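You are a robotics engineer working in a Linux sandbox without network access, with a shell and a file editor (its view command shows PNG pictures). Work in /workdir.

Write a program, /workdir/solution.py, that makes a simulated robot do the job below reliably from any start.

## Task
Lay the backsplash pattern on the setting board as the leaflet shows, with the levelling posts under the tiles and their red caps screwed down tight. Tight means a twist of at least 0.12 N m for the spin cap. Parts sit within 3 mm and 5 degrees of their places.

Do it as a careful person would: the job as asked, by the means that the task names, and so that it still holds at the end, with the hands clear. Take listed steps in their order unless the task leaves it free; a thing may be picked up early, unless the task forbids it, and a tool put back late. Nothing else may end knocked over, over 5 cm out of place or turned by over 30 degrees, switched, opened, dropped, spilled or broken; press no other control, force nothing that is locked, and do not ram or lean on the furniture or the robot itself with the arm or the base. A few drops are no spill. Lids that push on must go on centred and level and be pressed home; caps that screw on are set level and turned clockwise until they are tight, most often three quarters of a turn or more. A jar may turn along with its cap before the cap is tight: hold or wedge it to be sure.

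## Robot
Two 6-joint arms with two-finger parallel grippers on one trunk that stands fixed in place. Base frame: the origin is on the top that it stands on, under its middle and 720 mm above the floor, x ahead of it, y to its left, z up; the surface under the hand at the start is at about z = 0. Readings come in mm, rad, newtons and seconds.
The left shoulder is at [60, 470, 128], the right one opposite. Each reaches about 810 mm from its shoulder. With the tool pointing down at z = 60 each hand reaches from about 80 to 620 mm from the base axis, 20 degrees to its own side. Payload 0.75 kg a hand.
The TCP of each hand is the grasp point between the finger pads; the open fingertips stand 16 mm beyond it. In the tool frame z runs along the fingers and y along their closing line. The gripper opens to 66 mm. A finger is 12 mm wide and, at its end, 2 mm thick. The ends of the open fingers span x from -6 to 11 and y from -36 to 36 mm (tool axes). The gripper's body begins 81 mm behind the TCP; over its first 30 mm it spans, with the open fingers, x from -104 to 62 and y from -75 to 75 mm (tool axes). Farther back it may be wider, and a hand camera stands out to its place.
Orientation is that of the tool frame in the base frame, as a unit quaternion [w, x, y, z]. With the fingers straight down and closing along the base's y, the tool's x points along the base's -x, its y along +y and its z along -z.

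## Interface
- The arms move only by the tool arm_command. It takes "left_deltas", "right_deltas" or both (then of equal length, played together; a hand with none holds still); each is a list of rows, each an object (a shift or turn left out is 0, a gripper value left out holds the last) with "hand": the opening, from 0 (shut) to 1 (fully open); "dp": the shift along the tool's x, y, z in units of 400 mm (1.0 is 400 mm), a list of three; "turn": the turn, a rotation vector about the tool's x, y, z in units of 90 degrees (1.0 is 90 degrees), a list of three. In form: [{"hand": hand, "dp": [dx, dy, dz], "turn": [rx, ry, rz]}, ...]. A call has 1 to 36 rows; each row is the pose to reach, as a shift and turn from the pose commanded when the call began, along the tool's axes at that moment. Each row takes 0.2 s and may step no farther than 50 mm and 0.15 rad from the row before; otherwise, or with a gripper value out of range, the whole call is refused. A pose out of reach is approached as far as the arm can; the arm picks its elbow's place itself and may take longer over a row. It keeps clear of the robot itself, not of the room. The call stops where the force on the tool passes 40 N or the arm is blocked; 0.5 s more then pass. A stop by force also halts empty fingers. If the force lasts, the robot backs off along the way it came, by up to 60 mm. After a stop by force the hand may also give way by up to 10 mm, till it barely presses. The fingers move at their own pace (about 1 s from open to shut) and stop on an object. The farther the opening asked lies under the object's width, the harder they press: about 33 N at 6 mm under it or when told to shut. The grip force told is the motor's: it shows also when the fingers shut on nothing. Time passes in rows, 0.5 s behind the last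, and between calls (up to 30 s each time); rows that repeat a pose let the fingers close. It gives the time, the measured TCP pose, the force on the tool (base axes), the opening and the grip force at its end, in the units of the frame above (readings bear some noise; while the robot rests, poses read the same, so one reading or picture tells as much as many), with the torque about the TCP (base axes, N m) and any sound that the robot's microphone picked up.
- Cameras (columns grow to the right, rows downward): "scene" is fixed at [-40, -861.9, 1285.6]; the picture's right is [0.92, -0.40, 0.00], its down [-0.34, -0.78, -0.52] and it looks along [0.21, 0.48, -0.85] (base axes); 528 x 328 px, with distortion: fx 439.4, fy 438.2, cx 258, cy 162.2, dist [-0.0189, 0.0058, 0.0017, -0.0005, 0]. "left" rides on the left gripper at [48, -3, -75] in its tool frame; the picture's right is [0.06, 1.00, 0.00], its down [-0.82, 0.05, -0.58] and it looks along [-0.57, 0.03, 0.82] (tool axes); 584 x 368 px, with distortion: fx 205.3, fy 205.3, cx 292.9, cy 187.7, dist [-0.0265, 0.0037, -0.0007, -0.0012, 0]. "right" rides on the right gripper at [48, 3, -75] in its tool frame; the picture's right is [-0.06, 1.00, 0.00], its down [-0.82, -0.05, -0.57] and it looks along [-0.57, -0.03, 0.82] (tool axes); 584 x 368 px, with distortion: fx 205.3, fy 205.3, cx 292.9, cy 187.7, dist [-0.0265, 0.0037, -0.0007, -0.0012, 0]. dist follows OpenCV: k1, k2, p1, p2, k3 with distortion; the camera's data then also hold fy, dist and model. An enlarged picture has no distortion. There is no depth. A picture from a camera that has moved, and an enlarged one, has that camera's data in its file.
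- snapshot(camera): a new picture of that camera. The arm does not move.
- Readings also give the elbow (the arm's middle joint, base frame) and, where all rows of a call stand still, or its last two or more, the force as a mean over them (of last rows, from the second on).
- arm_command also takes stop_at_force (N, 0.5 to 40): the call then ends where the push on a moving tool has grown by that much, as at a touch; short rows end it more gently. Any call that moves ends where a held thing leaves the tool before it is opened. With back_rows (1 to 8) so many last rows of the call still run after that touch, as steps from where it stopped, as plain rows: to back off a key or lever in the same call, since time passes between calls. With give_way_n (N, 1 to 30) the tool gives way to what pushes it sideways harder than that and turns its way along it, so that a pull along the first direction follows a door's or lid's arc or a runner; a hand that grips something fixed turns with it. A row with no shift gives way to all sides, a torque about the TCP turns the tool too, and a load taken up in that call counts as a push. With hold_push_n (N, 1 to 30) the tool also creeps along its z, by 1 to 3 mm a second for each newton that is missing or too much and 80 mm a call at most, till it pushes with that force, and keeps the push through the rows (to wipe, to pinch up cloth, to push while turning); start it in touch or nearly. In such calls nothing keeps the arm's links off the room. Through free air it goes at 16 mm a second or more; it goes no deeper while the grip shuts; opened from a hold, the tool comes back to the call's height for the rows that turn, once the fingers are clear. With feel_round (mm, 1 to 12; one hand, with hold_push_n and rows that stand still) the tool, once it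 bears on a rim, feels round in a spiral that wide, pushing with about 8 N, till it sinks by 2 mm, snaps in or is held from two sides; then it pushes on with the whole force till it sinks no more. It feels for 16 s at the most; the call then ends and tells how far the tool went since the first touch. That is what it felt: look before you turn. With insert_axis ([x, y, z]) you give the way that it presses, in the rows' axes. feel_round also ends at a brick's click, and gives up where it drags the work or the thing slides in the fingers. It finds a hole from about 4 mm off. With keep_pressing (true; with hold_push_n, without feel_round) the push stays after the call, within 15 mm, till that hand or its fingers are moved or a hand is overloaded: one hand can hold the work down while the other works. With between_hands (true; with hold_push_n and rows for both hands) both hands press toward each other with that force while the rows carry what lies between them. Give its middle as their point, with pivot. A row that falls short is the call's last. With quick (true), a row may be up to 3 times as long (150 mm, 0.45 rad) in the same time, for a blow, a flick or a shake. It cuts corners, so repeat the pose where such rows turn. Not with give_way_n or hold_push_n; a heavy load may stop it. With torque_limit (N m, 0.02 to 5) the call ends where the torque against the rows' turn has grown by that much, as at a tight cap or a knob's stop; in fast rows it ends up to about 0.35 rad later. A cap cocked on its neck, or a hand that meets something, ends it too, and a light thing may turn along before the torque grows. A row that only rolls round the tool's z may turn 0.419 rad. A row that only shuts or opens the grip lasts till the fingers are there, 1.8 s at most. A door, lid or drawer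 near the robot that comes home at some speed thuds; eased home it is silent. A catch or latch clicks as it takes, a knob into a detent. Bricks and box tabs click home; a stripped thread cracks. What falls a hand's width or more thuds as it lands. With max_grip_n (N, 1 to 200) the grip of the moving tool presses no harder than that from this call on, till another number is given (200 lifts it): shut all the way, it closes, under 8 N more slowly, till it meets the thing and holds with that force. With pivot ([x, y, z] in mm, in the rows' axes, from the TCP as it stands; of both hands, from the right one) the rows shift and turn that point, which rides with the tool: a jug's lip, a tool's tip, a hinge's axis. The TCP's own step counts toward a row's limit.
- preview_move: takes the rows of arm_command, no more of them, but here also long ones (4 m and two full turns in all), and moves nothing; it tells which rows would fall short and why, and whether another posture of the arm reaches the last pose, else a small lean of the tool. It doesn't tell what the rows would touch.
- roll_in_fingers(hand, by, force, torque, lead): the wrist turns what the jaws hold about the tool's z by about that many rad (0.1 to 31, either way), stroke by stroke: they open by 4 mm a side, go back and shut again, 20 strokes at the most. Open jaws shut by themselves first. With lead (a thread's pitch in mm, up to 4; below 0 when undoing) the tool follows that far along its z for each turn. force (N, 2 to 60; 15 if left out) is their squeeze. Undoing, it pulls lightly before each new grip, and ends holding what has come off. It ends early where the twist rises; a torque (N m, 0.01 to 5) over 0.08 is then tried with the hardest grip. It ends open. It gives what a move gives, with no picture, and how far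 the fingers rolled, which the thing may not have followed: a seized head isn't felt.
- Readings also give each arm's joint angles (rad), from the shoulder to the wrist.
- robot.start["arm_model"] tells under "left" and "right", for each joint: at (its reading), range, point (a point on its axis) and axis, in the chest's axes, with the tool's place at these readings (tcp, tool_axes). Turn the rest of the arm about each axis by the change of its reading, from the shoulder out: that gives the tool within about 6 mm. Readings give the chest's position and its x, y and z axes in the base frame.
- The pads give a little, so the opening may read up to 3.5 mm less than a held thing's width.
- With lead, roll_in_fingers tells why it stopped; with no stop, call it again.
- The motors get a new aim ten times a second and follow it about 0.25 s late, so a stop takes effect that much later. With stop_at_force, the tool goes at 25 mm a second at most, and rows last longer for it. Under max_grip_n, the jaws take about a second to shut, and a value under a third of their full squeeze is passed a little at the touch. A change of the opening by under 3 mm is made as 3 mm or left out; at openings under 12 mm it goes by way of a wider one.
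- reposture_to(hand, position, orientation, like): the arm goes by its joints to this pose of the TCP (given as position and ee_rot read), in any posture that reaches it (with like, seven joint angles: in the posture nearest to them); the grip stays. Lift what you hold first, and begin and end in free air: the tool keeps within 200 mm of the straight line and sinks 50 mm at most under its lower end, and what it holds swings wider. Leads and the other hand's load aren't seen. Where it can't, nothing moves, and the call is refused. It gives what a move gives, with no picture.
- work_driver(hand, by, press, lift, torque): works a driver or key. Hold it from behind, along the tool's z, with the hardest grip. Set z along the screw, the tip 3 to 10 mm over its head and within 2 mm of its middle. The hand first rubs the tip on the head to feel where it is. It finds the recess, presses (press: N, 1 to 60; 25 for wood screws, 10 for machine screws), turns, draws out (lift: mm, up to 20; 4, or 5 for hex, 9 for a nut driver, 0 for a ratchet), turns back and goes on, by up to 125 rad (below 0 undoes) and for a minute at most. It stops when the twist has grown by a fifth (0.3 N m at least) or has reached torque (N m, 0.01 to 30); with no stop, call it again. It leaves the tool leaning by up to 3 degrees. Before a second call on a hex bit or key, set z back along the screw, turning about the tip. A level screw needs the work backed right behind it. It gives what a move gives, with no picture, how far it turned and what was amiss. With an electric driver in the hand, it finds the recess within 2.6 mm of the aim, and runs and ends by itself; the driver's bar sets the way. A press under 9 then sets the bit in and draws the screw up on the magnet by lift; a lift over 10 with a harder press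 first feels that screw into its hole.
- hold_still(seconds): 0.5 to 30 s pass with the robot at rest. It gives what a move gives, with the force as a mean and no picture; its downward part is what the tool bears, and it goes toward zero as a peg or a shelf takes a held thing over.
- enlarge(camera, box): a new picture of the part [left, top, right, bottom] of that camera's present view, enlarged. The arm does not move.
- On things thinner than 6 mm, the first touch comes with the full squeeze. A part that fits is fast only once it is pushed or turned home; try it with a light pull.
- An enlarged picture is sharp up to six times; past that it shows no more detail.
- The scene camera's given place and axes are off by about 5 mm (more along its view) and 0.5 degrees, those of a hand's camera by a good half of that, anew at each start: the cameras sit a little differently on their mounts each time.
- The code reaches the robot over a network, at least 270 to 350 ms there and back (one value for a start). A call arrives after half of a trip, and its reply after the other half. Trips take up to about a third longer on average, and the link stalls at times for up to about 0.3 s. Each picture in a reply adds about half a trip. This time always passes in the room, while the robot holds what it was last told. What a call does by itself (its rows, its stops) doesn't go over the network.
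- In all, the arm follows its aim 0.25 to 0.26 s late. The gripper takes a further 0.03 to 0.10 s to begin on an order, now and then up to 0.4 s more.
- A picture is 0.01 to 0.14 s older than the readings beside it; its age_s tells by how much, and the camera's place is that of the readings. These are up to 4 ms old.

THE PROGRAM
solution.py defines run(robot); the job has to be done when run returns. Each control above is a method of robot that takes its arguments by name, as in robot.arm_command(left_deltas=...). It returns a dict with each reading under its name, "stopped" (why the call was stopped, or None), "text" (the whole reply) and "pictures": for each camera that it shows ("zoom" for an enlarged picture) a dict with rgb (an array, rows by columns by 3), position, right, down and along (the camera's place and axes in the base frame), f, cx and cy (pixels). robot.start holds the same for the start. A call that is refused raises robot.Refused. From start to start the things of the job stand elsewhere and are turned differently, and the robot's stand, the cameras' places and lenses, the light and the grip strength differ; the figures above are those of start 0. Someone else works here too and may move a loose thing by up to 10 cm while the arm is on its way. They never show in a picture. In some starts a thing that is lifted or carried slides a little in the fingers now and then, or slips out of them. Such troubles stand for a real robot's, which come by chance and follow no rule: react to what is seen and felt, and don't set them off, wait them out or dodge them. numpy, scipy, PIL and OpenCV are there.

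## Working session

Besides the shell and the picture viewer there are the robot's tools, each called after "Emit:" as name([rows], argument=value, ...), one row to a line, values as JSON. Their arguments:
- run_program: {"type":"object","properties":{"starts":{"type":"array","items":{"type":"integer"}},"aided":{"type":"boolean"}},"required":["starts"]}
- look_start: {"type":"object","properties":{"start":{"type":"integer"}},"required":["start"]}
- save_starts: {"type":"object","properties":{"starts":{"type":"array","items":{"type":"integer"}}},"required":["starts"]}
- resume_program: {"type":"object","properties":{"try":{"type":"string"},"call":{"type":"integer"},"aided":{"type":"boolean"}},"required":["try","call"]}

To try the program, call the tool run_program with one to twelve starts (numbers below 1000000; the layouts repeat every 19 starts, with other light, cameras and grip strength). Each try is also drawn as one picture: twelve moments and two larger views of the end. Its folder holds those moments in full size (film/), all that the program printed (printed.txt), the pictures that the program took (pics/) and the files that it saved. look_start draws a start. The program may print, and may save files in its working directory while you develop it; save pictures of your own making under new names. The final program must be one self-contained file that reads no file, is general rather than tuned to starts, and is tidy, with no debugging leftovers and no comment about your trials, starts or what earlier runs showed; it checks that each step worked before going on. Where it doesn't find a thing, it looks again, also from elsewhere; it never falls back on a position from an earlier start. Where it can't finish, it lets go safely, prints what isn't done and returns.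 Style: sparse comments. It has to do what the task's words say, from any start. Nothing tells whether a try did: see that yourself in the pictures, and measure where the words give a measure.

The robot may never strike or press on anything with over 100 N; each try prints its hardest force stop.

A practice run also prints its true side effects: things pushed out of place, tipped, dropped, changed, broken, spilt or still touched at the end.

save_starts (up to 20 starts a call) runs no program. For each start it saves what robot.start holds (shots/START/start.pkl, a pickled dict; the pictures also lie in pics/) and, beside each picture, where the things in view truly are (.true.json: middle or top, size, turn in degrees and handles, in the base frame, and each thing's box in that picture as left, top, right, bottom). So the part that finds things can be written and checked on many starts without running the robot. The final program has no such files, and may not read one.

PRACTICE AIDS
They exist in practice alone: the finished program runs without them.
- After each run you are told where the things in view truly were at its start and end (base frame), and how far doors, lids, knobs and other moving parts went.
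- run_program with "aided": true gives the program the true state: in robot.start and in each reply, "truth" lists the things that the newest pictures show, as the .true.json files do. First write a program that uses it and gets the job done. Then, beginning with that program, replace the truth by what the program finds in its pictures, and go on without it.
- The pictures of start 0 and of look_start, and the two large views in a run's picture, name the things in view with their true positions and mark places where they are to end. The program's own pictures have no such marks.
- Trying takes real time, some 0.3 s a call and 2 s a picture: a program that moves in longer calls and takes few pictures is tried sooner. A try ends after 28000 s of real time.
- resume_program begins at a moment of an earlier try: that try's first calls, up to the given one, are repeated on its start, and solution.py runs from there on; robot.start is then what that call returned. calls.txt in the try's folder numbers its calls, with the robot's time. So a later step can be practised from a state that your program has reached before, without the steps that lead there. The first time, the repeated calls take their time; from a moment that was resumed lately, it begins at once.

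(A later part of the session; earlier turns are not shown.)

```bash
cd /workdir && sed -n 1,330p src/80_job.py
```

```text
# ---------------------------------------------------------------- the job

# Place, height, yaw and lean of the right hand; mirrored for the left.
SURVEY = ((330, -110, 230, 1.57, 0.3), (350, -130, 230, 1.57, 0), (350, -250, 240, 1.57, 0), (350, -370, 240, 1.57, 0),
          (370, -490, 240, 1.57, 0), (380, -610, 240, 1.57, 0), (440, -420, 240, 0, 0.25), (400, -230, 240, 0, 0.25),
          (300, -330, 240, 0, 0), (190, -200, 240, 0, 0))
SURVEY_SHIFTS = ((0, 0, 0, 0, 0), (45, 40, -30, -0.5, 0), (-45, -40, -30, 0.5, 0))
REST = (260, -560, 240, 0.3)
# Wrist torques that mean a tight cap, allowing for the wrist's own friction: read once, or twice in a row.
TIGHT, TIGHT_TWICE = 0.33, 0.25


def close_up(arm, shape, T, margin=12.0):
    """An enlarged picture of the place where a part should be."""
    here = arm.foresee(arm.tool)
    uv = here.pixels(apply(T, box(*(shape.size[:2] + 2 * margin), 0, shape.size[2])))
    low, high = np.clip([uv.min(0) - 4, uv.max(0) + 4], 0, (here.width - 1, here.height - 1))
    return arm.look([*low, *high] if (high - low).min() > 20 else None)


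def pads_square(held):
    """The pose in the tool's frame that a part takes once the pads have closed on it."""
    y = np.array([0.0, np.sign(held[1, 1]), 0.0])
    z = held[:3, 2] * (1, 0, 1) / np.hypot(held[0, 2], held[2, 2])
    return pose(np.c_[np.cross(y, z), y, z], held[:3, 3] * (1, 0, 1))


def levelled(T, z=0.0):
    return flat(*T[:2, 3], z, yaw_of(T))


class Job:
    def __init__(self, robot):
        self.robot, self.arms = robot, [Arm(robot, name) for name in ('right', 'left')]
        self.board = max((seek_board(arm.wide) for arm in self.arms), key=lambda found: found[1])[0]
        self.loose, self.laid = [], {}
        self.out, self.surveys = set(self.arms), 0

    # -- getting about

    def things(self, without=None):
        return fixtures(self.board) + [(part.shape, part.pose) for part in [*self.loose, *self.laid.values()] if part is not without]

    def terrain(self, without=None, near=None):
        return Terrain(self.board, self.things(without) + [(SPACERS, self.board)], near)

    def go(self, arm, goal, **options):
        for least in (0, 130, 170):
            done = all(arm.move(T, **options) for T in route(arm, goal, self.terrain(), least))
            shift, turn = np.linalg.norm(arm.miss(goal).reshape(2, 3), axis=1)
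            if done or (shift < 6 and turn < 0.05):
                return
            say('  go stopped', extra(arm))
            if shift < 40:
                break
        raise Blocked('the %s hand did not get where it should' % arm.name)

    def park(self, arm):
        if arm in self.out:
            self.go(arm, mirrored(arm, *REST), hand=OPEN)
            self.out.discard(arm)

    def travel(self, arm, goal, **options):
        for other in self.arms:
            if other is not arm:
                self.park(other)
        self.out.add(arm)
        self.go(arm, goal, **options)

    def visit(self, arm, goal):
        """Brings the empty hand to a pose to look from, if it can."""
        try:
            self.travel(arm, goal, hand=OPEN)
        except Blocked:
            return False
        return True

    def rise(self, arm, height=HOVER):
        """Lifts the hand; a held part is first drawn out from beside the arm's foot."""
        here = arm.tool
        arm.move(within_reach(arm, raised(here, 10), 0.2), 4)
        if arm.load:
            spokes = (apply(here @ arm.load.held, underside(arm.load.shape)) - shoulder(arm.name)) * (1, 1, 0)
            spoke = min(spokes, key=np.linalg.norm)
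            if np.linalg.norm(spoke) < 122:
                here = flat(*spoke * (126 / np.linalg.norm(spoke) - 1)) @ here
                arm.move(raised(here, 22), 5)
        arm.move(within_reach(arm, raised(here, height), 0.2), 14)

    # -- finding things

    def get_bearings(self):
        """Calibrates both arms on the board and finds the parts."""
        boards, views = [], []
        for arm in self.arms:
            sightings = []
            for dx, dy, *rest in CALIBRATION:
                if self.visit(arm, within_reach(arm, mirrored(arm, self.board[0, 3] + dx, SIDE[arm.name] * self.board[1, 3] + dy, *rest))):
                    sightings.append(Sighting(arm.look()))
            sightings = [sighting for sighting in sightings if sighting.good]
            if len(sightings) < 4:
                raise Trouble('the setting board was not found')
            boards.append(calibrate(arm, sightings))
            say('calibrated', arm.name, len(sightings), arm.offset * 57.3, boards[-1][:3, 3])
            self.board = levelled(boards[0], BED_HEIGHT)
            arm.base = self.board @ inv(boards[-1])
            views += self.views_from(arm, SURVEY)
        self.board = flat(*np.mean([T[:2, 3] for T in boards], axis=0), BED_HEIGHT, np.mean([yaw_of(T) for T in boards]))
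        for arm, T in zip(self.arms, boards):
            arm.base = self.board @ inv(T)
        for view in views:
            view.locate()
        self.take_stock(views)

    def views_from(self, arm, stations):
        return [arm.look() for station in stations if self.visit(arm, within_reach(arm, mirrored(arm, *station)))]

    def survey(self, near=None):
        """Looks over the table anew, all of it or the part near a point; each full round looks from other places."""
        self.surveys += near is None
        views, stations = [], np.add(SURVEY, SURVEY_SHIFTS[self.surveys % 3 if near is None else 0])
        for arm in sorted(self.arms, key=lambda arm: arm not in self.out):
            spots = [apply(mirrored(arm, *station), (-10, 0, station[2]))[:2] for station in stations]
            views += self.views_from(arm, [s for s, spot in zip(stations, spots) if near is None or np.linalg.norm(spot - near) < 240])
        self.take_stock(views, near)

    def take_stock(self, views, near=None):
        x, y = self.board[:2, 3]
        low, high = np.array([40, y - 640]), np.array([x + 420, y + 640])
        if near is not None:
            low, high = np.maximum(low, near - 230), np.minimum(high, near + 230)
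        kept = [part for part in self.loose if part.astray or (near is not None and np.linalg.norm(part.at - near) >= 160)]
        fixed = fixtures(self.board) + [(part.shape, part.pose) for part in [*self.laid.values(), *kept] if part.astray]
        found = [part for part in find_parts(views, Grid(low, high, 1.5), fixed) if near is None or np.linalg.norm(part.at - near) < 160]
        found = distinct(found + kept, 0.0)
        self.loose = [part for kind in KINDS for part in [part for part in found if part.kind == kind][:self.wanted(kind)]]
        say('stock', near, len(self.loose), [(p.kind[:2], *p.at.astype(int).tolist(), round(float(p.score), 2)) for p in self.loose])

    def wanted(self, kind):
        return STOCK[kind] - sum(part.kind == kind for part in self.laid.values())

    def views_round(self, arm, shape, T, height, margin, count, views=()):
        """Close-ups of a place from as many sides, each well away from those before."""
        views, terrain, stations = list(views), self.terrain(), []
        top = max(T[2, 3] + height, terrain.under(T[:3, 3], 50) + 34)
        outline = apply(T, underside(shape) + UP * shape.size[2])
        for yaw in yaw_of(arm.tool) + np.radians(np.arange(0, 360, 20)):
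            station = within_reach(arm, pointing_down((*T[:2, 3], top), yaw))
            q = arm.joints(station)
            if q is not None and foot_room(arm, q) > 12 and terrain.room(apply(station, BODY), 16) > 16:
                view = arm.foresee(station)
                stations.append((view, sample(view.clear(), view.pixels(outline), True).mean(), q[5]))

        def merit(station):
            view, shown, wrist = station
            apart = min([np.linalg.norm((view.eye - other.eye)[:2]) for other in views] + [90])
            return shown + apart / 90 - 0.06 * abs(wrist - arm.q[5])

        while stations and len(views) < count:
            best = stations.pop(int(np.argmax([merit(station) for station in stations])))
            if self.visit(arm, best[0].tool):
                views.append(close_up(arm, shape, T, margin))
        return views

    def likely_poses(self, part, shape, guess, radius, span):
        """The ways in which a part may lie, within a radius and a span of degrees of the guess."""
        step = 1.5 if radius < 20 else 2.5
        turns = steps(np.degrees(shape.period) / 2, np.degrees(2.6 * step / np.hypot(*shape.size[:2])))
        poses = variants(levelled(guess), x=steps(radius, step), y=steps(radius, step), yaw=turns[np.abs(wrap(turns, 180)) <= span])
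        poses = [self.terrain(part, guess[:2, 3]).resting(shape, poses)]
        for place in [self.place(number) for number in self.undone if KINDS[PATTERN[number][0]] is shape]:
            near = np.linalg.norm(place[:2, 3] - guess[:2, 3]) < radius
            if near and shape is CAP:
                poses.append(variants(flat(*place[:3, 3], yaw_of(guess)), x=steps(2, 2), y=steps(2, 2), z=np.arange(0, 14, 1.5)))
            if near and shape is TRIM:  # With one edge on a rib, it rolls farther than its outline suggests.
                poses[0] = poses[0][np.abs(poses[0][:, 2, 1]) < 0.08] if radius < 20 else poses[0]
                poses += [variants(raised(place, 2.3), x=steps(3, 1.5), y=side * np.arange(1, 7), roll=[side * 15], yaw=steps(1.2, 0.6))
                          for side in (-1, 1)]
        return np.concatenate(poses)

    def search(self, part, views, guess, radius, span):
        """Finds how a part has come to lie; in a wide search it may also have fallen over."""
        upright, found = KINDS[part.kind], []
        for shape in [upright] + [shape for shape in FALLEN if shape.upright is upright and radius > 20] if views else ():
            poses = self.likely_poses(part, shape, guess, radius, span)
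            limits = spread(1.0, 0.8, 1.2, 1.2 if shape.period else 0.1)
            T, share, rating = locate(views, shape, poses, part.colour, limits, likely=guess if radius < 20 else None)
            found.append((rating * (1.1 if shape is upright else 1.0), shape, T, share))
        _, shape, T, share = max(found, key=lambda fit: fit[0], default=(0, upright, guess, 0.0))
        say('  search', radius, len(views), 'share %.2f' % share, untwist(inv(guess) @ T) * DEG, 'z %.1f' % T[2, 3], *([shape.name, [('%.3f/%.2f' % (f[0], f[3])) for f in found]] if radius > 20 else []))
        self.robot.note('search', part.kind, T, share, guess, radius, span, len(views), part.colour, job_state(self), FALLEN.index(shape) if shape in FALLEN else -1)
        if share < (0.68 if shape is TRIM and radius < 20 else 0.55):
            return False
        part.shape, part.pose, part.score = shape, T if T[2, 3] > 2.5 or tilt_of(T) > 0.05 else levelled(T), 2.0
        return True

    def find_again(self, arm, part, guess):
        """Finds a part that has fallen or been pushed away, and counts it among the loose ones."""
        if part in self.loose:
            self.loose.remove(part)
        for height, radius, span in ((85, 55, 30 if part.shape.size[0] > 60 else 90), (135, 90, 90)):
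            guess = levelled(guess, self.terrain().under(guess[:3, 3]))
            if self.search(part, self.views_round(arm, part.shape, guess, height, radius, 3), guess, radius, span):
                self.loose.append(part)
                return
        self.survey()
        if sum(other.kind == part.kind for other in self.loose) < self.wanted(part.kind):
            raise Trouble('a %s was lost' % KINDS[part.kind].name)

    def inspect(self, arm, part):
        """Measures a part that lies under the hand; tells whether it is there."""
        view = close_up(arm, part.shape, part.pose)
        blockers = [] if part.astray else [(shape, T) for shape, T in self.things(part) if shape is BOARD or shape is CAP]
        slack = 0.8 if part.astray else 2.5
        limits = spread(slack, 0.3, 0.1, 1.6 * slack if part.shape.period else 0.1)
        turns = (0, np.pi / 2) if part.shape is POST and not part.astray else (0,)
        fits = [fit_part([view], part.shape, part.pose @ flat(0, 0, 0, turn), limits, blockers) for turn in turns]
        T, share, _ = max(fits, key=lambda fit: fit[2])
        say('  inspect', 'share %.2f' % share, untwist(inv(part.pose) @ T) * DEG)
        self.robot.note('inspect', part.kind, T, share)
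        colour = face_colour(view, part.shape, T, view.clear())
        there = share >= (0.5 if part.astray else 0.6) and colour is not None
        if there or part.colour is None:
            part.colour = colour
        if there:
            part.pose, part.score = T if part.astray else levelled(T), 2.0
        return there

    def look_again(self, arm, part):
        """Finds a part that does not lie as expected: it may have been moved, or have fallen over."""
        if not part.astray:
            self.survey(part.at)
            same = [other for other in self.loose if other.kind == part.kind and np.linalg.norm(other.at - part.at) < 6]
            if not same or part.colour is None:
                return
            self.loose.remove(same[0])
        self.find_again(arm, part, part.pose)

    def in_hand(self, arm, stalled=False):
        """Measures how the held part sits in the fingers, where it may have slid. A trim's gloss misleads, so it goes by feel first."""
        part = arm.load
        if part.shape in FALLEN or (part.shape is TRIM and not stalled):
            return
        view = close_up(arm, part.shape, arm.tool @ part.held, 11)
        before, limits = view.tool @ part.held, np.r_[1.0, 0.3, 0.8, np.radians([0.3, 1.2, 0.3])]
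        best, most = before, 0.55
        for pitches in ([0.0], steps(15, 3)):
            poses = variants(before, x=steps(0 if part.shape is TRIM else 4, 1.3), z=np.arange(-10, 4.5, 1.3), pitch=pitches)
            T, share, _ = locate([view], part.shape, poses, part.colour, limits, likely=before, count=4)
            if share > most:
                best, most = T, share + 0.05
            if share > 0.75:
                break
        say('  in hand', 'share %.2f' % share, untwist(inv(before) @ best) * DEG, arm.opening)
        self.robot.note('hand', part.kind, best, share, part.held)
        part.held = inv(view.tool) @ best

    # -- handling

    def plan(self, kind, place):
        """The part to fetch, its grasp, the pose to bring it to, and whether that is its place."""
        shape, parts = KINDS[kind], [part for part in self.loose if part.kind == kind]
        for part in parts:
            if part.shape in FALLEN:
                return righting(self.arms, part, self.terrain(part, part.at), self.terrain(part))
        gives = releases(shape, place, self.setting(place, parts), ways_to_hold(self.arms, shape, LEANS[:1 if shape is CAP else 7]))
        choices = []
        for part in [part for part in parts if part.astray] or parts:
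            takes = grasps(shape, part.pose, self.terrain(part, part.at), ways_to_hold(self.arms, shape), FITS, ROLLS[shape], part.failed)
            choices.append((best_pair({way: take for way, take in takes.items() if not take.roll}, gives), part, takes))
        for (cost, take, give), part, takes in sorted(choices, key=lambda choice: choice[0][0]):
            relay = best_relay(shape, takes, gives, self.terrain(part)) if cost > 5 else (np.inf, None, None)
            if relay[0] + 4 < cost:
                return part, relay[1], relay[2].pose, False
            if take is not None:
                return part, take, give.pose, True
        return None

    def setting(self, place, without=()):
        """What the fingers must keep off at a place; the joints between the tiles have room for them."""
        parts = [part for part in self.laid.values() if part.shape in (POST, CAP)]
        parts += [part for part in self.loose if not (part.astray and part in without)]
        return Terrain(self.board, fixtures(self.board) + [(part.shape, part.pose) for part in parts], place[:2, 3])

    def pick(self, part, grasp):
        """Takes the part up, if it still lies as the grasp expects."""
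        arm, shape, before = grasp.arm, part.shape, part.pose
        self.travel(arm, raised(grasp.pose @ grasp.tool, HOVER), hand=grasp.opening)
        if not self.inspect(arm, part):
            part.failed.append(grasp)
            self.look_again(arm, part)
            return False
        moved = apply(part.pose, underside(shape)) - apply(before, underside(shape))
        if np.linalg.norm(moved, axis=1).max() > 1.5 + 0.7 * abs(grasp.margin):
            return False
        lying = part.pose @ inv(before) @ grasp.pose
        tool = lying @ grasp.tool
        above = lying @ flat(0, 0, (11 if shape is POST else shape.size[2]) + 5 - apply(grasp.tool, FINGERTIPS)[2]) @ grasp.tool
        arm.move(above, 12)
        arm.settle(above, max(grasp.slack / 4, 0.4), 2.0, 3 if grasp.slack > 3 else 6)
        if np.linalg.norm(arm.miss(above)[:3]) < grasp.slack + 4:
            arm.move(tool, 4)
            arm.settle(tool, 2.0, 0.8, 5)
        down = arm.miss(tool)[2] > -2.5
        say('  pick miss', arm.miss(tool)[:3])
        if down:
            arm.grip(0.0)
        say('  gripped', arm.opening)
        if not down or abs(arm.opening + 0.7 - shape.width) > min(3.5, shape.width / 2):
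            arm.grip(grasp.opening)
            self.rise(arm)
            part.failed.append(grasp)
            return False
        self.loose.remove(part)
        held = inv(arm.tool) @ lying
        arm.load, part.pose, part.held = part, lying, held if shape in FALLEN else pads_square(held)
        self.rise(arm)
        self.in_hand(arm)
        return True

    def carry(self, arm, T):
        """Brings the held part over a pose and checks how it is held."""
        self.travel(arm, within_reach(arm, raised(T, HOVER) @ inv(arm.load.held), 0.25), speed=26)
        self.in_hand(arm)

    def let_go(self, arm, play):
        part = arm.load
        arm.ease()
        part.pose = arm.tool @ part.held
```

```bash
cd /workdir && sed -n 330,570p src/80_job.py
```

```text
        part.pose = arm.tool @ part.held
        self.loose.append(part)
        arm.grip(part.shape.width + play)
        if part.shape in FALLEN:
            arm.move(arm.tool @ flat(0, 0, -12), 3)
        self.rise(arm)

    def set_down(self, arm, spot):
        """Puts the held part down on a free spot."""
        part = arm.load
        self.carry(arm, spot)
        arm.move(raised(spot, 16) @ inv(part.held), 12)
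        self.in_hand(arm)
        tool = spot @ inv(part.held)
        arm.move(raised(tool, -1), 4)
        arm.settle(raised(tool, -0.5), 5.0, 1.0, 2)
        reached = flat(*-arm.miss(tool)[:2]) @ spot
        self.let_go(arm, 18 if part.shape in FALLEN else 8)
        part.pose = reached
        if part.shape in FALLEN:
            self.find_again(arm, part, reached)

    def put_aside(self, arm):
        """Puts the held part down on the table nearby, as it cannot be taken where it should go."""
        part = arm.load
        for spot in islice(handy_spots(arm, part.shape, part.held, self.terrain()), 0, 40, 10):
            with suppress(Blocked):
                self.set_down(arm, spot)
            if not arm.load:
                return
        raise Trouble('no room was found to put a %s down' % part.shape.name)

    def lay(self, arm, place):
        """Sets the held part into its place on the board and looks how it has come to lie."""
        part = arm.load
        self.carry(arm, place)
        if self.setting(place).room(apply(place @ inv(part.held), finger_points(arm.opening + 3)), 1) < -1.5:
            raise Blocked('the fingers have no room at the place')
        {POST: self.set_post, CAP: self.set_cap}.get(part.shape, self.set_tile)(arm, part, place)
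        self.let_go(arm, 10 if part.shape in (POST, CAP) else 2)
        self.check(arm, part, place)

    def check(self, arm, part, place):
        guess = flat(*place[:3, 3], yaw_of(part.pose) if part.shape is CAP else yaw_of(place))
        arm.grip(OPEN)
        views = self.views_round(arm, part.shape, guess, HOVER + 20, 14, 2, [close_up(arm, part.shape, guess, 14)])
        if not self.search(part, views, guess, 9, 8):
            self.find_again(arm, part, guess)
        say('  sits', part.sits_at(place))

    def set_tile(self, arm, part, place):
        shift, turn = dodge(inv(self.board) @ place, part.shape)

        def at(height, away):
            return flat(*self.board[:3, 0] * shift * away) @ place @ flat(0, 0, height, turn * away) @ inv(part.held)

        if shift or turn:
            arm.move(at(39, 2.5), 8)
            arm.settle(at(39, 2.5), 1.3, 3.0, 2)
        stalled = False
        for _ in range(3):
            arm.move(at(17, 2.0), 8)
            self.in_hand(arm, stalled)
            arm.settle(at(17, 2.0), 1.2, 3.0, 3)
            arm.move(at(9, 1.0), 5)
            arm.settle(at(9, 1.0), 0.8, 2.0, 2)
            arm.move(at(5, 0.4), 3)
            arm.settle(at(5, 0.4), 0.6, 1.5, 4)
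            say('  tile miss', arm.miss(at(5, 0.4))[:3])
            for depth in (4, 8.5):
                arm.move(at(-depth, 0.3), 3)
                miss = arm.miss(at(0, 0.3))
                if miss[2] < depth - 2:
                    break
            say('  tile down', miss * DEG)
            stalled = miss[2] < -2.4
            if not stalled and np.hypot(*miss[:2]) < 1.9:
                break

    def set_post(self, arm, part, place):
        for _ in range(3):
            arm.move(raised(place, 16) @ inv(part.held), 10)
            self.in_hand(arm)
            tool = place @ inv(part.held)
            for height, speed in ((8.5, 5), (5, 2)):
                arm.move(raised(tool, height), speed)
                arm.settle(raised(tool, height), 0.35, 1.2 if height > 6 else 2.5, 6)
                say('  post miss', height, arm.miss(raised(tool, height))[:3])
            arm.move(raised(tool, -1), 2)
            say('  post down', arm.miss(tool) * DEG)
            if arm.miss(tool)[2] > -2.0:
                break

    def set_cap(self, arm, part, place):
        for _ in range(3):
            arm.move(raised(place, 32) @ inv(part.held), 10)
            self.in_hand(arm)
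            tool = place @ inv(part.held)
            for height in (25, 13, 13):
                arm.move(raised(tool, height), 5)
                arm.settle(raised(tool, height), 0.6, 2.0, 4)
                arm.move(raised(tool, 2), 4)
                say('  cap down', arm.miss(tool) * DEG)
                if arm.miss(tool)[2] > -7:
                    return
                if arm.miss(tool)[2] < -13:
                    break
        if arm.miss(tool)[2] < -13:
            raise Blocked('the cap does not go onto the stem')

    def stroke(self, arm, T):
        """Turns the cap held at T clockwise as far as the wrist allows; tells whether it has come tight."""
        creeps, firm = 0, False
        while arm.wrist < (2.9 if creeps else 2.5) and np.hypot(*arm.miss(T)[:2]) < 3.5 and arm.opening > 21:
            if creeps:
                arm.roll(0.05, 0.05)
                say('    creep %.2f %.3f %.2f' % (arm.wrist, SIDE[arm.name] * arm.lag[5], arm.torque), extra(arm))
                held_back = SIDE[arm.name] * arm.lag[5] > 0.035
                if held_back and arm.torque >= (TIGHT_TWICE if firm else TIGHT):
                    return True
                creeps, firm = creeps - 1, held_back and arm.torque >= TIGHT_TWICE
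            elif not arm.roll(min(2.7 - arm.wrist, 2.65), 0.075, torque_limit=0.12) or arm.torque > 0.18:
                creeps = 10
        return False

    def screw(self, arm, cap, place):
        """Screws a cap that is on its stem down tight, gripping it anew on its flats for each stroke."""
        def hold(heading):
            return pointing_down(place[:3, 3] + UP * 34, heading)

        starts = [hold(yaw_of(cap.pose) + eighth * np.pi / 4) for eighth in range(8)]
        starts = [(SIDE[arm.name] * q[5], T) for T in starts for q in [arm.joints(T)] if q is not None and abs(q[5]) < 2.75]
        T = min(starts, key=lambda start: start[0])[1]
        self.travel(arm, within_reach(arm, raised(T, HOVER), 0.25), hand=42)
        for _ in range(9):
            arm.move(T, 8)
            arm.settle(T, 0.7, 1.5, 3)
            arm.grip(0.0)
            arm.bear_down(6.0, 2.5)
            tight = self.stroke(arm, T)
            say('  stroke', tight, 'wrist %.2f' % arm.wrist, arm.miss(T)[:3], arm.opening)
            arm.ease()
            arm.grip(42)
            cap.pose = flat(*cap.pose[:3, 3], yaw_of(arm.tool))
            if tight:
                break
            arm.roll(-np.floor((arm.wrist + 2.75) / (np.pi / 4)) * np.pi / 4, 0.4)
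            T = hold(yaw_of(arm.tool) + np.pi)
        arm.roll(-0.5 * arm.wrist, 0.4)
        self.rise(arm)
        return tight

    def tighten(self, cap, place):
        """Tells whether the cap is tight and down on the tiles; if not, it has come off its stem."""
        able = [arm for arm in self.arms if arm.joints(pointing_down(place[:3, 3] + UP * 50, 0), 0.35) is not None] or self.arms
        arm = min(able, key=lambda arm: np.linalg.norm(shoulder(arm.name) - place[:3, 3]) - 40 * (arm in self.out))
        for _ in range(3):
            tight = self.screw(arm, cap, place)
            self.check(arm, cap, place)
            if not cap.sits_at(place) or (tight and cap.pose[2, 3] < place[2, 3] + 1.0):
                return cap.sits_at(place)
        raise Trouble('a cap could not be screwed down tight')

    def fetch(self, kind, place):
        """Takes a part one leg of the way to its place."""
        plan = self.plan(kind, place)
        if plan is None:
            if self.surveys > 5:
                raise Trouble('no %s was found that a hand can take' % KINDS[kind].name)
            return self.survey()
        part, take, goal, direct = plan
        say('%.0f' % max(arm.reply['time_s'] for arm in self.arms), kind, part.at.astype(int), take.arm.name, take.tool[:3, 3].round(), 'lean %.2f' % np.arcsin(take.tool[0, 2]), take.roll, 'play', round(take.opening - part.shape.width), take.slack, take.margin, 'cost %.1f' % take.cost, 'to', goal[:2, 3].astype(int), direct)
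        try:
            if self.pick(part, take):
                (self.lay if direct else self.set_down)(take.arm, goal)
        except Blocked as trouble:
            say('  BLOCKED', trouble)
            part.failed.append(take)
            if take.arm.load:
                self.put_aside(take.arm)

    def after_slip(self):
        """Finds the part that has fallen, and looks after the bare posts that it may have struck."""
        arm = next(arm for arm in self.arms if arm.load)
        part, arm.load = arm.load, None
        now, back = arm.tool @ part.held, (arm.tool_at(arm.before) - arm.tool) @ part.held[:, 3]
        guess = flat(*back[:2] * min(0.5, 25 / (np.linalg.norm(back) + 1e-6))) @ now
        say('  SLIP', now[:3, 3], back[:3], extra(arm))
        self.rise(arm, 25)
        self.find_again(arm, part, guess)
        for number, post in list(self.laid.items()):
            bare = not any(other is not post and other.covers(post.at) for other in self.laid.values())
            if post.shape is POST and bare and part.astray and part.covers(post.at, 25) and not part.covers(post.at, 12):
                self.loose.append(self.laid.pop(number))
                self.check(arm, post, self.place(number))

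    def place(self, number):
        return self.board @ seat(*PATTERN[number])

    def advance(self, number):
        """Does the next thing that a step of the leaflet needs."""
        kind, place = PATTERN[number][0], self.place(number)
        part = next((part for part in self.loose if part.kind == kind and part.sits_at(place)), None)
        try:
            if part is None:
                self.fetch(kind, place)
            elif part.shape is not CAP or self.tighten(part, place):
                self.loose.remove(part)
                self.laid[number] = part
        except Slipped:
            self.after_slip()

    @property
    def undone(self):
        return [number for number in range(len(PATTERN)) if number not in self.laid]

    def lay_pattern(self):
        tries = Counter()
        while self.undone:
            number = self.undone[0]
            tries[number] += 1
            if tries[number] > 20:
                raise Trouble('%s could not be brought into its place' % label(number))
            checkpoint(self)
            self.advance(number)

    def withdraw(self, arm):
        """Puts down what the hand still holds and takes it clear of the work."""
        with suppress(Trouble):
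            if arm.load:
                self.put_aside(arm)
        with suppress(Trouble):
            if arm.load:
                foot = apply(arm.tool @ arm.load.held, underside(arm.load.shape))
                arm.move(raised(arm.tool, -self.terrain().room(foot, 0)), 8)
        with suppress(Trouble):
            if arm.opening < OPEN - 20 or arm.load:
                arm.grip(arm.opening + 8)
                self.rise(arm)
            self.park(arm)
```

```bash
cd /workdir && cat src/60_survey.py | sed -n 1,200p; cat dev/rec.py dev/j1.py dev/p11.py dev/mk.sh dev/final.sh dev/ed.py
```

```text
# ---------------------------------------------------------------- survey

KINDS = {'post': POST, 'trim': TRIM, 'green': LONG, 'white': LONG, 'orange': SQUARE, 'blue': SQUARE, 'cap': CAP}
STOCK = {'post': 3, 'trim': 2, 'green': 3, 'white': 3, 'orange': 2, 'blue': 1, 'cap': 3}
# Brightness, red and blue of the parts against the table's.
COLOURS = {'post': (-0.03, 0.06, -0.07), 'trim': (-0.11, -0.24, 0.28), 'green': (0.22, -0.04, -0.29), 'white': (0.5, 0.06, -0.07),
           'orange': (0.0, 0.6, -0.47), 'blue': (-0.07, -0.27, 0.29), 'cap': (-0.22, 0.9, -0.18)}

BOARD = Shape('board', [Solid(box(*BOARD_SIZE, -BED_HEIGHT, 0), 500)])
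EASEL_FRONT, EASEL_SLOPE = 230.0, 1.85
EASEL = Shape('leaflet', [Solid([(EASEL_FRONT + x, y, z - BED_HEIGHT) for y in (-215, 215)
                                 for x, z in ((0, 0), (205, 0), (205, 205 * EASEL_SLOPE))], 500)])
ARM_FOOT = Shape('arm foot', [Solid(turned([(r, 0), (r, z)], 16), 500) for r, z in ((108, 22), (66, 78), (52, 170))])
MAST = Shape('mast', [Solid(turned([(62, 0), (62, 50)], 16), 500), Solid(turned([(40, 0), (40, 600)], 16), 500)])


def rib_solids():
    ends = [((x, y), (x_next, y)) for x, x_next, ribs in zip(ROW_RIBS, ROW_RIBS[1:], CROSS_RIBS) for y in ribs]
    for x in ROW_RIBS:
        ys = sorted([-132.5, 132.5] + [y + gap for at, y in RECESSES if at == x for gap in (-13.75, 13.75)])
        ends += [((x, a), (x, b)) for a, b in zip(ys[::2], ys[1::2])]
    return [Solid([np.add(corner, (*end, 0)) for end in pair for corner in box(RIB_WIDTH, RIB_WIDTH, 0, RIB_HEIGHT)], 500) for pair in ends]


SPACERS = Shape('ribs', rib_solids())


def fixtures(board):
    return [(BOARD, board), (EASEL, board), (MAST, np.eye(4))] + [(ARM_FOOT, flat(*shoulder(name)[:2])) for name in SIDE]


class Part:
    def __init__(self, kind, T, score=1.0):
        self.kind, self.shape, self.pose, self.score = kind, KINDS[kind], T, score
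        self.failed, self.colour, self.held = [], None, None

    @property
    def at(self):
        return self.pose[:2, 3]

    @property
    def astray(self):
        """Whether it lies otherwise than on its foot on the table."""
        return self.shape in FALLEN or self.pose[2, 3] > 2.5 or tilt_of(self.pose) > 0.05

    def sits_at(self, place):
        """Whether it is down in that place; for a cap, whether it is on the stem there."""
        off = inv(place) @ self.pose
        if self.shape in FALLEN:
            return False
        if self.shape is CAP:
            return np.hypot(*off[:2, 3]) < 3 and off[2, 3] < 14 and tilt_of(off) < 0.2
        foot = np.array(box(*self.shape.size[:2], 0, 0))
        gaps = apply(off @ flat(0, 0, 0, wrap(yaw_of(off), self.shape.period) - yaw_of(off)), foot) - foot
        return np.abs(gaps[:, :2]).max() < 2.6 and gaps[:, 2].max() < 1.8 and gaps[:, 2].mean() < 1.2

    def covers(self, xy, margin=10.0):
        return (np.abs(apply(inv(self.pose), [*xy, self.pose[2, 3]])[:2]) < self.shape.size[:2] / 2 + margin).all()


class Grid:
    """A top view's cells over a rectangle of the table."""

    def __init__(self, low, high, cell):
        self.low, self.cell = np.array(low, float), cell
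        self.xy = np.dstack(np.meshgrid(*(np.arange(a, b, cell) for a, b in zip(low, high)), indexing='ij'))
        self.shape = self.xy.shape[:2]

    def fill(self, image, corners, value):
        cells = (corners[:, :2] - self.low)[:, ::-1] / self.cell
        cv2.fillConvexPoly(image, (cv2.convexHull(cells.astype(np.float32)) * 16).round().astype(np.int32), value, shift=4)

    def cover(self, things):
        image = np.zeros(self.shape, np.uint8)
        for shape, T in things:
            for solid in shape.solids:
                self.fill(image, apply(T, solid.corners), 1)
        return image > 0


def ramp(value, low, high):
    return np.clip((value - low) / (high - low), 0, 1)


def colour_share(kind, colour):
    """How well colours, taken against the table's, fit a kind of part."""
    light, red, blue = np.moveaxis(colour, -1, 0)
    if kind == 'white':
        return ramp(light, 0.1, 0.3) * ramp(blue, -0.24, -0.16) * ramp(blue - red, 0.1, 0.0)
    if kind == 'green':
        return ramp(-blue - 1.5 * np.maximum(red, 0), 0.08, 0.2)
    if kind == 'orange':
        return ramp(red, 0.15, 0.35) * ramp(-blue - 0.45 * red, -0.05, 0.05)
    if kind == 'cap':
        return ramp(red, 0.2, 0.45) * ramp(-blue - 0.45 * red, 0.05, -0.05)
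    return ramp(blue - red, 0.05, 0.2)


def top_view(views, grid, height, fixed):
    """Colours at a height above the table, taken against the table's own, and where they are known."""
    X = np.dstack([grid.xy, np.full(grid.shape, height)])
    free = ~grid.cover(fixed)
    total, weights = np.zeros(X.shape, np.float32), np.zeros(grid.shape, np.float32)
    for view in views:
        local = apply(inv(view.camera), X)
        uv, distance = view.project(local), np.linalg.norm(local, axis=2)
        seen = (sample(view.clear(fixed, 2.0), uv, True) > 0) & (local[..., 2] > 40) & (distance < 2.2 * view.eye[2]) & free
        if seen.sum() > 500:
            colour = sample(view.colour, uv)
            weight = seen * (300 / distance) ** 6
            total += (colour - np.median(colour[seen][::7], axis=0)) * weight[..., None]
            weights += weight
    colour, known = total / (weights[..., None] + 1e-9), weights > 0
    coarse = ndimage.median_filter(colour[::8, ::8], size=(13, 13, 1), mode='nearest')
    return (colour - cv2.resize(coarse, grid.shape[::-1])) * known[..., None], known


def outline_box(grid, size, yaw, grow=0.0):
    half = int(np.hypot(*size[:2]) / 2 / grid.cell) + 8
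    xy = np.dstack(np.mgrid[-half:half + 1, -half:half + 1]) * grid.cell @ rot(2, yaw)[:2, :2]
    return np.abs(xy) - size[:2] / 2 - grow


def peaks(grid, scores, yaws, floor, count):
    best, found = cv2.GaussianBlur(scores.max(0), (0, 0), 1.0), []
    while len(found) < count and best.max() > floor:
        i, j = np.unravel_index(best.argmax(), best.shape)
        found.append((flat(*grid.xy[i, j], 0, yaws[scores[:, i, j].argmax()]), best[i, j]))
        best[np.linalg.norm(grid.xy - grid.xy[i, j], axis=2) < 20] = 0
    return found


def coloured_spots(kind, grid, colour):
    shape, share = KINDS[kind], colour_share(kind, colour).astype(np.float32)
    yaws = np.arange(0, shape.period, np.radians(7.5)) if shape.period else [0.0]
    scores = []
    for yaw in yaws:
        outside = outline_box(grid, shape.size, yaw)
        outside = outside.max(2) if shape.period else np.linalg.norm(outside + shape.size[:2] / 2, axis=2) - 15
        inner, rim = outside < -1, np.abs(outside - (6 if shape.period else 16)) < 3
        scores.append(cv2.filter2D(share, -1, (inner / inner.sum() - rim / rim.sum()).astype(np.float32)))
    return peaks(grid, np.array(scores), yaws, 0.3, 2 * STOCK[kind] + 3)


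def post_spots(grid, colour, free):
    """Places where straight edges frame a plate of the post's size."""
    slopes = [cv2.Sobel(cv2.GaussianBlur(colour * (1, 2, 2), (0, 0), 0.7), -1, *d, scale=0.125) for d in ((0, 1), (1, 0))]
    power = (slopes[0] ** 2 + slopes[1] ** 2).sum(2)
    yaws, scores = np.radians(np.arange(0, 180, 10)), []
    for yaw in yaws:
        outside, score = outline_box(grid, POST.size, yaw), 0
        for axis, way in enumerate(rot(2, yaw)[:2, :2].T):
            facing = ((slopes[0] * way[0] + slopes[1] * way[1]) ** 2).sum(2)
            side = (np.abs(outside[..., axis]) < 1.2) & (outside[..., 1 - axis] < -1)
            edge = (2 * facing - power) / (power + 0.02 ** 2) * free
            score = score + cv2.filter2D(edge.astype(np.float32), -1, (side / side.sum() / 2).astype(np.float32))
        scores.append(score * free)
    return peaks(grid, np.array(scores), yaws, 0.15, 9)


def nearest_views(views, T, blockers, count=3):
    middle = apply(T, [[0, 0, 10]])
    shown = [v for v in views if apply(inv(v.camera), middle)[0, 2] > 40 and sample(v.clear(blockers, 4.0), v.pixels(middle), True)[0]]
    return sorted(shown, key=lambda v: np.linalg.norm(v.eye - middle))[:count]


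def distinct(candidates, floor):
    parts = []
    for part in sorted(candidates, key=lambda part: -part.score):
        if part.score > floor and not any(part.covers(other.at) or other.covers(part.at) for other in parts):
            parts.append(part)
    return parts


def find_parts(views, grid, fixed):
    """The loose parts that the views show on the table."""
    colour, known = top_view(views, grid, 12.0, fixed)
    found = []
    for kind, shape in KINDS.items():
        for T, score in coloured_spots(kind, grid, colour) if shape is not POST else ():
            limits = spread(2, 0.5, 0.1, 4) if shape.period else spread(4, 0.5, 0.1, 0.1)
            T, share, _ = fit_part(nearest_views(views, T, fixed), shape, T, limits, fixed)
            found.append(Part(kind, T, score * (share if shape.period else 0.5 + 0.5 * share)))
    parts, posts = distinct(found, 0.3), []
    colour, known = top_view(views, grid, 2.0, fixed)
    taken = ndimage.binary_dilation(grid.cover([(p.shape, p.pose) for p in parts]), iterations=4)
    for T, score in post_spots(grid, colour, ndimage.binary_erosion(known, iterations=2) & ~taken):
        middle = colour[np.linalg.norm(grid.xy - T[:2, 3], axis=2) < 11]
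        grey = ramp(np.linalg.norm(np.median(middle, axis=0)[1:] - COLOURS['post'][1:]), 0.12, 0.05)
        shaded = 0.5 + 0.5 * ramp(np.percentile(middle[:, 0], 5), 0.0, -0.1)
        if grey > 0:
            near = nearest_views(views, T, fixed)
            fits = [fit_part(near, POST, T @ flat(0, 0, 0, turn), spread(2, 0.5, 0.1, 5), fixed) for turn in (0, np.pi / 2)]
            T, share, _ = max(fits, key=lambda fit: fit[2])
            posts.append(Part('post', T, 2 * score * share * grey * shaded))
    return parts + distinct(posts, 0.2)

import pickle as _pk, time as _tm, os as _os, traceback as _tb, io as _io
np.set_printoptions(precision=2, suppress=True, linewidth=200)
class Rec:
    def __init__(s, robot): s._r = robot; s.start = robot.start; s.Refused = robot.Refused; s.log = [('start', {}, robot.start)]; s.t0 = _tm.time(); s.n = 0
    def __getattr__(s, name):
        def f(**k):
            s.n += 1
            r = getattr(s._r, name)(**k); s.log.append((name, k, r)); return r
        return f
    def note(s, what, *a): s.log.append(('note', what, a))
    def save(s): _pk.dump(s.log, open('log.pkl', 'wb'))
_out = open('out.txt', 'w')
def say(*a): print(*a, file=_out, flush=True)
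def job_state(job):
    pt = lambda p: (p.kind, p.pose, p.score)
    return dict(board=job.board, loose=[pt(p) for p in job.loose], laid=[pt(p) for p in job.laid.values()], numbers=list(job.laid), out=[a.name for a in job.out],
                arms={a.name: (a.base, a.offset, a.mount, a.told_mount, a.lag) for a in job.arms})
def restore(job, st):
    job.board = st['board']; job.loose = [Part(*p) for p in st['loose']]; job.laid = dict(zip(st.get('numbers', range(17)), [Part(*p) for p in st['laid']]))
    job.out = {a for a in job.arms if a.name in st['out']}
    for a in job.arms: a.base, a.offset, a.mount, a.told_mount, a.lag = st['arms'][a.name]
_seen = set()
def checkpoint(job):
    if len(job.laid) in _seen: return
    _seen.add(len(job.laid))
    job.robot.note('state', job_state(job)); say('CHECKPOINT', len(job.laid), 'call', job.robot.n)
    _pk.dump(job_state(job), open('state%d.pkl' % len(job.laid), 'wb'))
DEG = np.array([1, 1, 1, 57.3, 57.3, 57.3])
def extra(arm): return [l[:150] for l in arm.reply['text'].split('\n') if not l.startswith(('left_', 'right_', 'chest', 'time')) and 'joints allow' not in l]
_run = run
def run(robot):
    robot = Rec(robot)
    try:
        _run(robot)
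    finally:
        robot.save(); print('real', round(_tm.time() - robot.t0))
# sabotage: lay trims (and tiles) off their places, with different holds
import random
def _probe(robot):
    job = Job(robot); job.get_bearings(); checkpoint(job)
    rng = random.Random(int(abs(robot.start['right_position'][0]) * 1000))
    real_set = Job.set_tile
    for number, cycles in ((3, 4), (4, 4)):
        place = job.place(number)
        for c in range(cycles):
            shift = rng.choice([-20, -14, -14, -9]); off = rng.choice([-3.6, -2.6, 2.6, 3.6]) if c % 2 == 0 else 0.0
            HOLDS[TRIM] = (4.0, (shift, -34, -48, 0, 25, 48))
            def fake(self, arm, part, place, off=off):
                if not off: return real_set(self, arm, part, place)
                T = place @ flat(0, off, 0, rng.choice([0, 0, 0.02, -0.02]))
                arm.move(raised(T, 17) @ inv(part.held), 8); self.in_hand(arm)
                arm.move(raised(T, 6) @ inv(part.held), 5); arm.settle(raised(T, 6) @ inv(part.held), 0.6, 1.5, 4); arm.move(raised(T, 1) @ inv(part.held), 3)
            Job.set_tile = fake
            say('CYCLE', number, c, shift, off); robot.note('cycle', number, c, shift, off)
            try: job.fetch('trim', place)
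            except Slipped: job.after_slip(place)
        part = next((p for p in job.loose if p.kind == 'trim' and np.linalg.norm(p.at - place[:2, 3]) < 10), None)
        if part: job.loose.remove(part); job.laid[number] = part
    for arm in job.arms: job.withdraw(arm)
def run(robot):
    robot = Rec(robot)
    try: _probe(robot)
    except Exception: say(_tb.format_exc())
    finally: robot.save(); print('real', round(_tm.time() - robot.t0))
#!/bin/bash
# mk.sh probe.py : solution = src + rec + probe
cd /workdir; cat src/*.py dev/rec.py "$@" > solution.py; python3 -c "import ast;ast.parse(open('solution.py').read())"
#!/bin/bash
# final.sh [out] : the tidy program = src without the debug lines
cd /workdir; out=${1:-solution.py}
cat src/*.py | grep -v -E '^\s*(say\(|self\.robot\.note\(|checkpoint\()' > $out; python3 dev/lint.py $out
def sub(f,a,b,n=1):
    s=open(f).read(); assert s.count(a)==n,(f,a,s.count(a)); open(f,'w').write(s.replace(a,b))
A='src/20_arm.py'; P='src/70_plan.py'; J='src/80_job.py'; S='src/60_survey.py'; R='src/55_parts.py'; H='src/30_shapes.py'; V='src/40_view.py'
```

```bash
cd /workdir && cat dev/b_search.py dev/b_plan.py dev/lib.py dev/bench.py | head -220; ls runs | tail -40
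```

```text
exec(open('/workdir/dev/bench.py').read())
if os.environ.get('PRE'): exec(os.environ['PRE'])
import collections
run=sys.argv[1]; st=collections.defaultdict(list); t0=time.time()
for s in map(int,sys.argv[2:]):
  for i,j,part,vs,guess,radius,span,place,T,share,t in searches(run,s):
    ok=j.search(part,vs,guess,radius,span); F,sh=j.robot.last[2:4]; part.pose=F
    if t is None: continue
    dz=apply(F,[0,0,part.shape.size[2]/2])[2]-t['centre'][2]; tilt=np.degrees(tilt_of(F))
    true_sits=abs(t['centre'][2]-place[2,3]-part.shape.size[2]/2)<(0.9 if part.shape is not CAP else 8) and t['tilt']<2
    st[part.shape.name].append((sh,dz,tilt-t['tilt']))
    if (part.sits_at(place)!=true_sits and radius<20) or not ok or abs(dz)>1.3 or abs(tilt-t['tilt'])>1.5: print(s,i,part.kind,radius,'%.2f'%sh,untwist(inv(guess)@F)*DEG,'sits',part.sits_at(place),'truth',t['centre'][2],t['tilt'])
for k,v in st.items(): v=np.array(v); print(k,len(v),'share min/mean %.2f %.2f'%(v[:,0].min(),v[:,0].mean()),'dz %.2f+-%.2f'%(v[:,1].mean(),v[:,1].std()),'tilt mean %.2f max %.2f'%(np.abs(v[:,2]).mean(),np.abs(v[:,2]).max()))
print('time %.0f'%(time.time()-t0))
"""plans the whole job offline on the layouts' true places"""
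exec(open('/workdir/dev/lib.py').read())
def say(*a): pass
def world(s):
    things={}
    for f in glob.glob(f'/workdir/shots/{s}/pics/*.true.json'):
        for t in json.load(open(f))['things']: things[(t['name'],tuple(t['centre']))]=t
    return list(things.values())
def make(s):
    start=pickle.load(open(f'/workdir/shots/{s}/start.pkl','rb'))
    j=Job(FakeRobot(start)); tt=world(s)
    sts=sorted(glob.glob(f'/workdir/runs/01[34]_start{s}/state0.pkl'))
    if sts:
        st=pickle.load(open(sts[-1],'rb')); j.board=st['board']
        for a in j.arms: a.base,a.offset,a.mount,a.told_mount,a.lag=st['arms'][a.name]
        j.loose=[Part(*p) for p in st['loose']]
    else:
        j.board=max((seek_board(a.wide) for a in j.arms),key=lambda f:f[1])[0]
    for t in tt:
        k=kind_of(t['name'])
        if k in KINDS and not any(p.covers(t['centre'][:2]) for p in j.loose):
            j.loose.append(Part(k,true_pose(t)))
    return j
def simulate(j,verbose=True):
    out=[]
    for n in range(17):
        kind,place=PATTERN[n][0],j.place(n)
        if not any(p.kind==kind for p in j.loose): out.append(f'{kind}:none'); continue
        for leg in range(4):
            t=time.time(); plan=j.plan(kind,place)
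            if plan is None: out.append(f'{kind}:NOPLAN{[p.at.astype(int).tolist() for p in j.loose if p.kind==kind]}'); break
            part,take,give,direct=plan
            if take.cost>5 or not direct or time.time()-t>8: out.append(f'{kind}{part.at.astype(int).tolist()} {take.arm.name[0]} {take.tool[:3,3].round()} r{take.roll} c{take.cost:.1f} room{foot_room(take.arm,take.arm.joints(take.pose@take.tool)):.0f} {"" if direct else "relay"} {time.time()-t:.0f}s')
            part.pose=give
            if direct: j.loose.remove(part); j.laid[n]=part; break
    return out
if __name__=='__main__':
    for s in map(int,sys.argv[1:]):
        j=make(s); n=len(j.loose); print(s,n,'|'.join(simulate(j)),flush=True)
import glob,pickle,sys,time,json,os
exec(''.join(open(f).read() for f in sorted(glob.glob('/workdir/src/*.py'))))
np.set_printoptions(precision=2,suppress=True,linewidth=220)
class FakeRobot:
    def __init__(s,start): s.start=start
def views_of(log):
    """rebuild the arms and the views of a log (uncalibrated)"""
    rb=FakeRobot(log[0][2]); arms={n:Arm(rb,n) for n in SIDE}; out=[]; truth={}
    for i,(name,k,r) in enumerate(log):
        if name=='note': out.append((i,k,r)); continue
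        if 'left_joint angles' in r:
            for a in arms.values(): a.read(r)
        if name in('snapshot','enlarge') and k['camera'] in arms:
            a=arms[k['camera']]; p=r['pictures']['zoom' if name=='enlarge' else a.name]
            v=View(p,a); v.index=i; v.zoom=name=='enlarge'; v.truth=r.get('truth'); out.append((i,'view',v))
    return arms,out
def draw(view,shape,T,img=None,k=2,col=None):
    if img is None: img=cv2.resize(view.rgb,None,fx=k,fy=k,interpolation=cv2.INTER_CUBIC)
    P,D,o=shape.edges(apply(inv(T),view.eye))
    dots(img,view.pixels(apply(T,P[o])),k,col or (0,255,0)); dots(img,view.pixels(apply(T,P[~o])),k,col or (255,255,0))
    return img
def dots(img,uv,k=1,col=(0,255,0),r=12):
    for u in uv:
        if np.abs(u).max()<5000: cv2.circle(img,(int(round(((u[0]+.5)*k-.5)*16)),int(round(((u[1]+.5)*k-.5)*16))),r,col,-1,cv2.LINE_AA,4)
    return img
def sheet(ims,cols=3,flip=True,out='/tmp/m.png',labels=None):
    H=max(i.shape[0] for i in ims);W=max(i.shape[1] for i in ims); o=np.zeros((H*((len(ims)+cols-1)//cols),W*cols,3),np.uint8)
    for n,i in enumerate(ims):
        if i.ndim==2: i=np.dstack([i]*3)
        o[n//cols*H:n//cols*H+i.shape[0],n%cols*W:n%cols*W+i.shape[1]]=i[::-1,::-1] if flip else i
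        if labels: cv2.putText(o,str(labels[n]),(n%cols*W+3,n//cols*H+14),0,0.45,(255,255,0),1,cv2.LINE_AA)
    cv2.imwrite(out,o[...,::-1])
def shape_of(name): return POST if 'post' in name else CAP if 'cap' in name else TRIM if 'trim' in name else SQUARE if 'square' in name else LONG
def true_pose(t): return flat(t['centre'][0],t['centre'][1],t['foot_top_z'][0],np.radians(t['yaw']))
def load(s,run='007'):
    arms,ev=views_of(pickle.load(open(f'/workdir/runs/{run}_start{s}/log.pkl','rb')))
    B,c=pickle.load(open('/tmp/calib.pkl','rb'))[s]
    for n,a in arms.items():
        a.offset,a.mount=c[n][:2]
        if len(c[n])>2: a.base=c[n][2]
    out={}
    for (i,k,r),(j,k2,v) in zip(ev,ev[1:]):
        if k2=='view' and k!='view': v.locate(); v.note=r; out.setdefault(k,[]).append(v)
    out['truth']=[r[0] for i,k,r in ev if k=='truth'][0]
    return arms,B,out
def kind_of(n): return 'post' if 'post' in n else 'cap' if 'cap' in n else 'trim' if 'trim' in n else n.split()[0]
def job_log(run,s):
    """calibrated views and notes of a job run"""
    log=pickle.load(open(f'/workdir/runs/{run}_start{s}/log.pkl','rb')); arms,ev=views_of(log)
    st=[r[0] for i,k,r in ev if k=='state'][0]
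    for n,a in arms.items(): a.base,a.offset,a.mount=st['arms'][n][:3]
    last=None; notes=[]
    for i,k,r in ev:
        if k=='view': r.locate(); last=r
        else: notes.append((i,k,r,last))
    return log,arms,st['board'],notes,[r for i,k,r in ev if k=='view']
def recal(log,arms,notes,views):
    """calibrate anew from the log's first views (for logs made with an older calibration)"""
    first=[i for i,k,r,v in notes if k=='state'][0]; Bs={}
    for n,a in arms.items():
        S=[x for x in map(Sighting,[v for v in views if v.arm is a and v.index<first][:8]) if x.good]; Bs[n]=calibrate(a,S)
    B=flat(*np.mean([T[:2,3] for T in Bs.values()],0),BED_HEIGHT,np.mean([yaw_of(T) for T in Bs.values()]))
    for n,a in arms.items(): a.base=B@inv(Bs[n])
    for v in views: v.locate()
    return B
DEG=np.array([1,1,1,57.3,57.3,57.3])
"""replays the search / in-hand / inspect fits of logged runs with the present sources"""
exec(open('/workdir/dev/lib.py').read())
def say(*a): pass
def job_state(j): return None
class NoteRobot:
    def note(s,*a): s.last=a
def fake_job(arms,st):
    j=Job.__new__(Job); j.robot=NoteRobot(); j.arms=[arms['right'],arms['left']]; j.board=st['board']
    j.loose=[Part(*p) for p in st['loose']]; j.laid=dict(zip(st.get('numbers',range(17)),(Part(*p) for p in st['laid']))); return j
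def truth_of(v,kind,T):
    tr=[t for t in (v.truth or []) if kind_of(t['name'])==kind]
    t=min(tr,key=lambda t:np.linalg.norm(np.array(t['centre'][:2])-T[:2,3])) if tr else None
    return t if t and np.linalg.norm(np.array(t['centre'][:2])-T[:2,3])<22 else None
def searches(run,s):
    log,arms,B,notes,views=job_log(run,s)
    for i,k,r,v in notes:
        if k=='search':
            kind,T,share,guess,radius,span,n,colour,st=r[:9]; j=fake_job(arms,st); vs=[w for w in views if w.index<i][-n:]
            near=[p for p in j.loose if p.kind==kind and np.linalg.norm(p.at-guess[:2,3])<12 and radius<20]
            part=near[0] if near else Part(kind,guess); part.colour=colour
            place=min([B@seat(*p) for p in PATTERN if p[0]==kind],key=lambda P:np.linalg.norm(P[:2,3]-guess[:2,3]))
            yield i,j,part,vs,guess,radius,span,place,T,share,truth_of(v,kind,T)
013_start1
013_start14
013_start3
014_start10
014_start11
014_start12
014_start13
014_start15
014_start2
014_start4
014_start5
014_start6
014_start7
014_start8
014_start9
015_start0
016_start11
016_start12
016_start13
016_start16
016_start17
016_start18
016_start2
016_start21
016_start31
016_start35
016_start36
016_start37
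017_start1
017_start10
017_start11
017_start21
017_start3
017_start37
017_start4
017_start5
017_start6
017_start7
017_start8
017_start9
```

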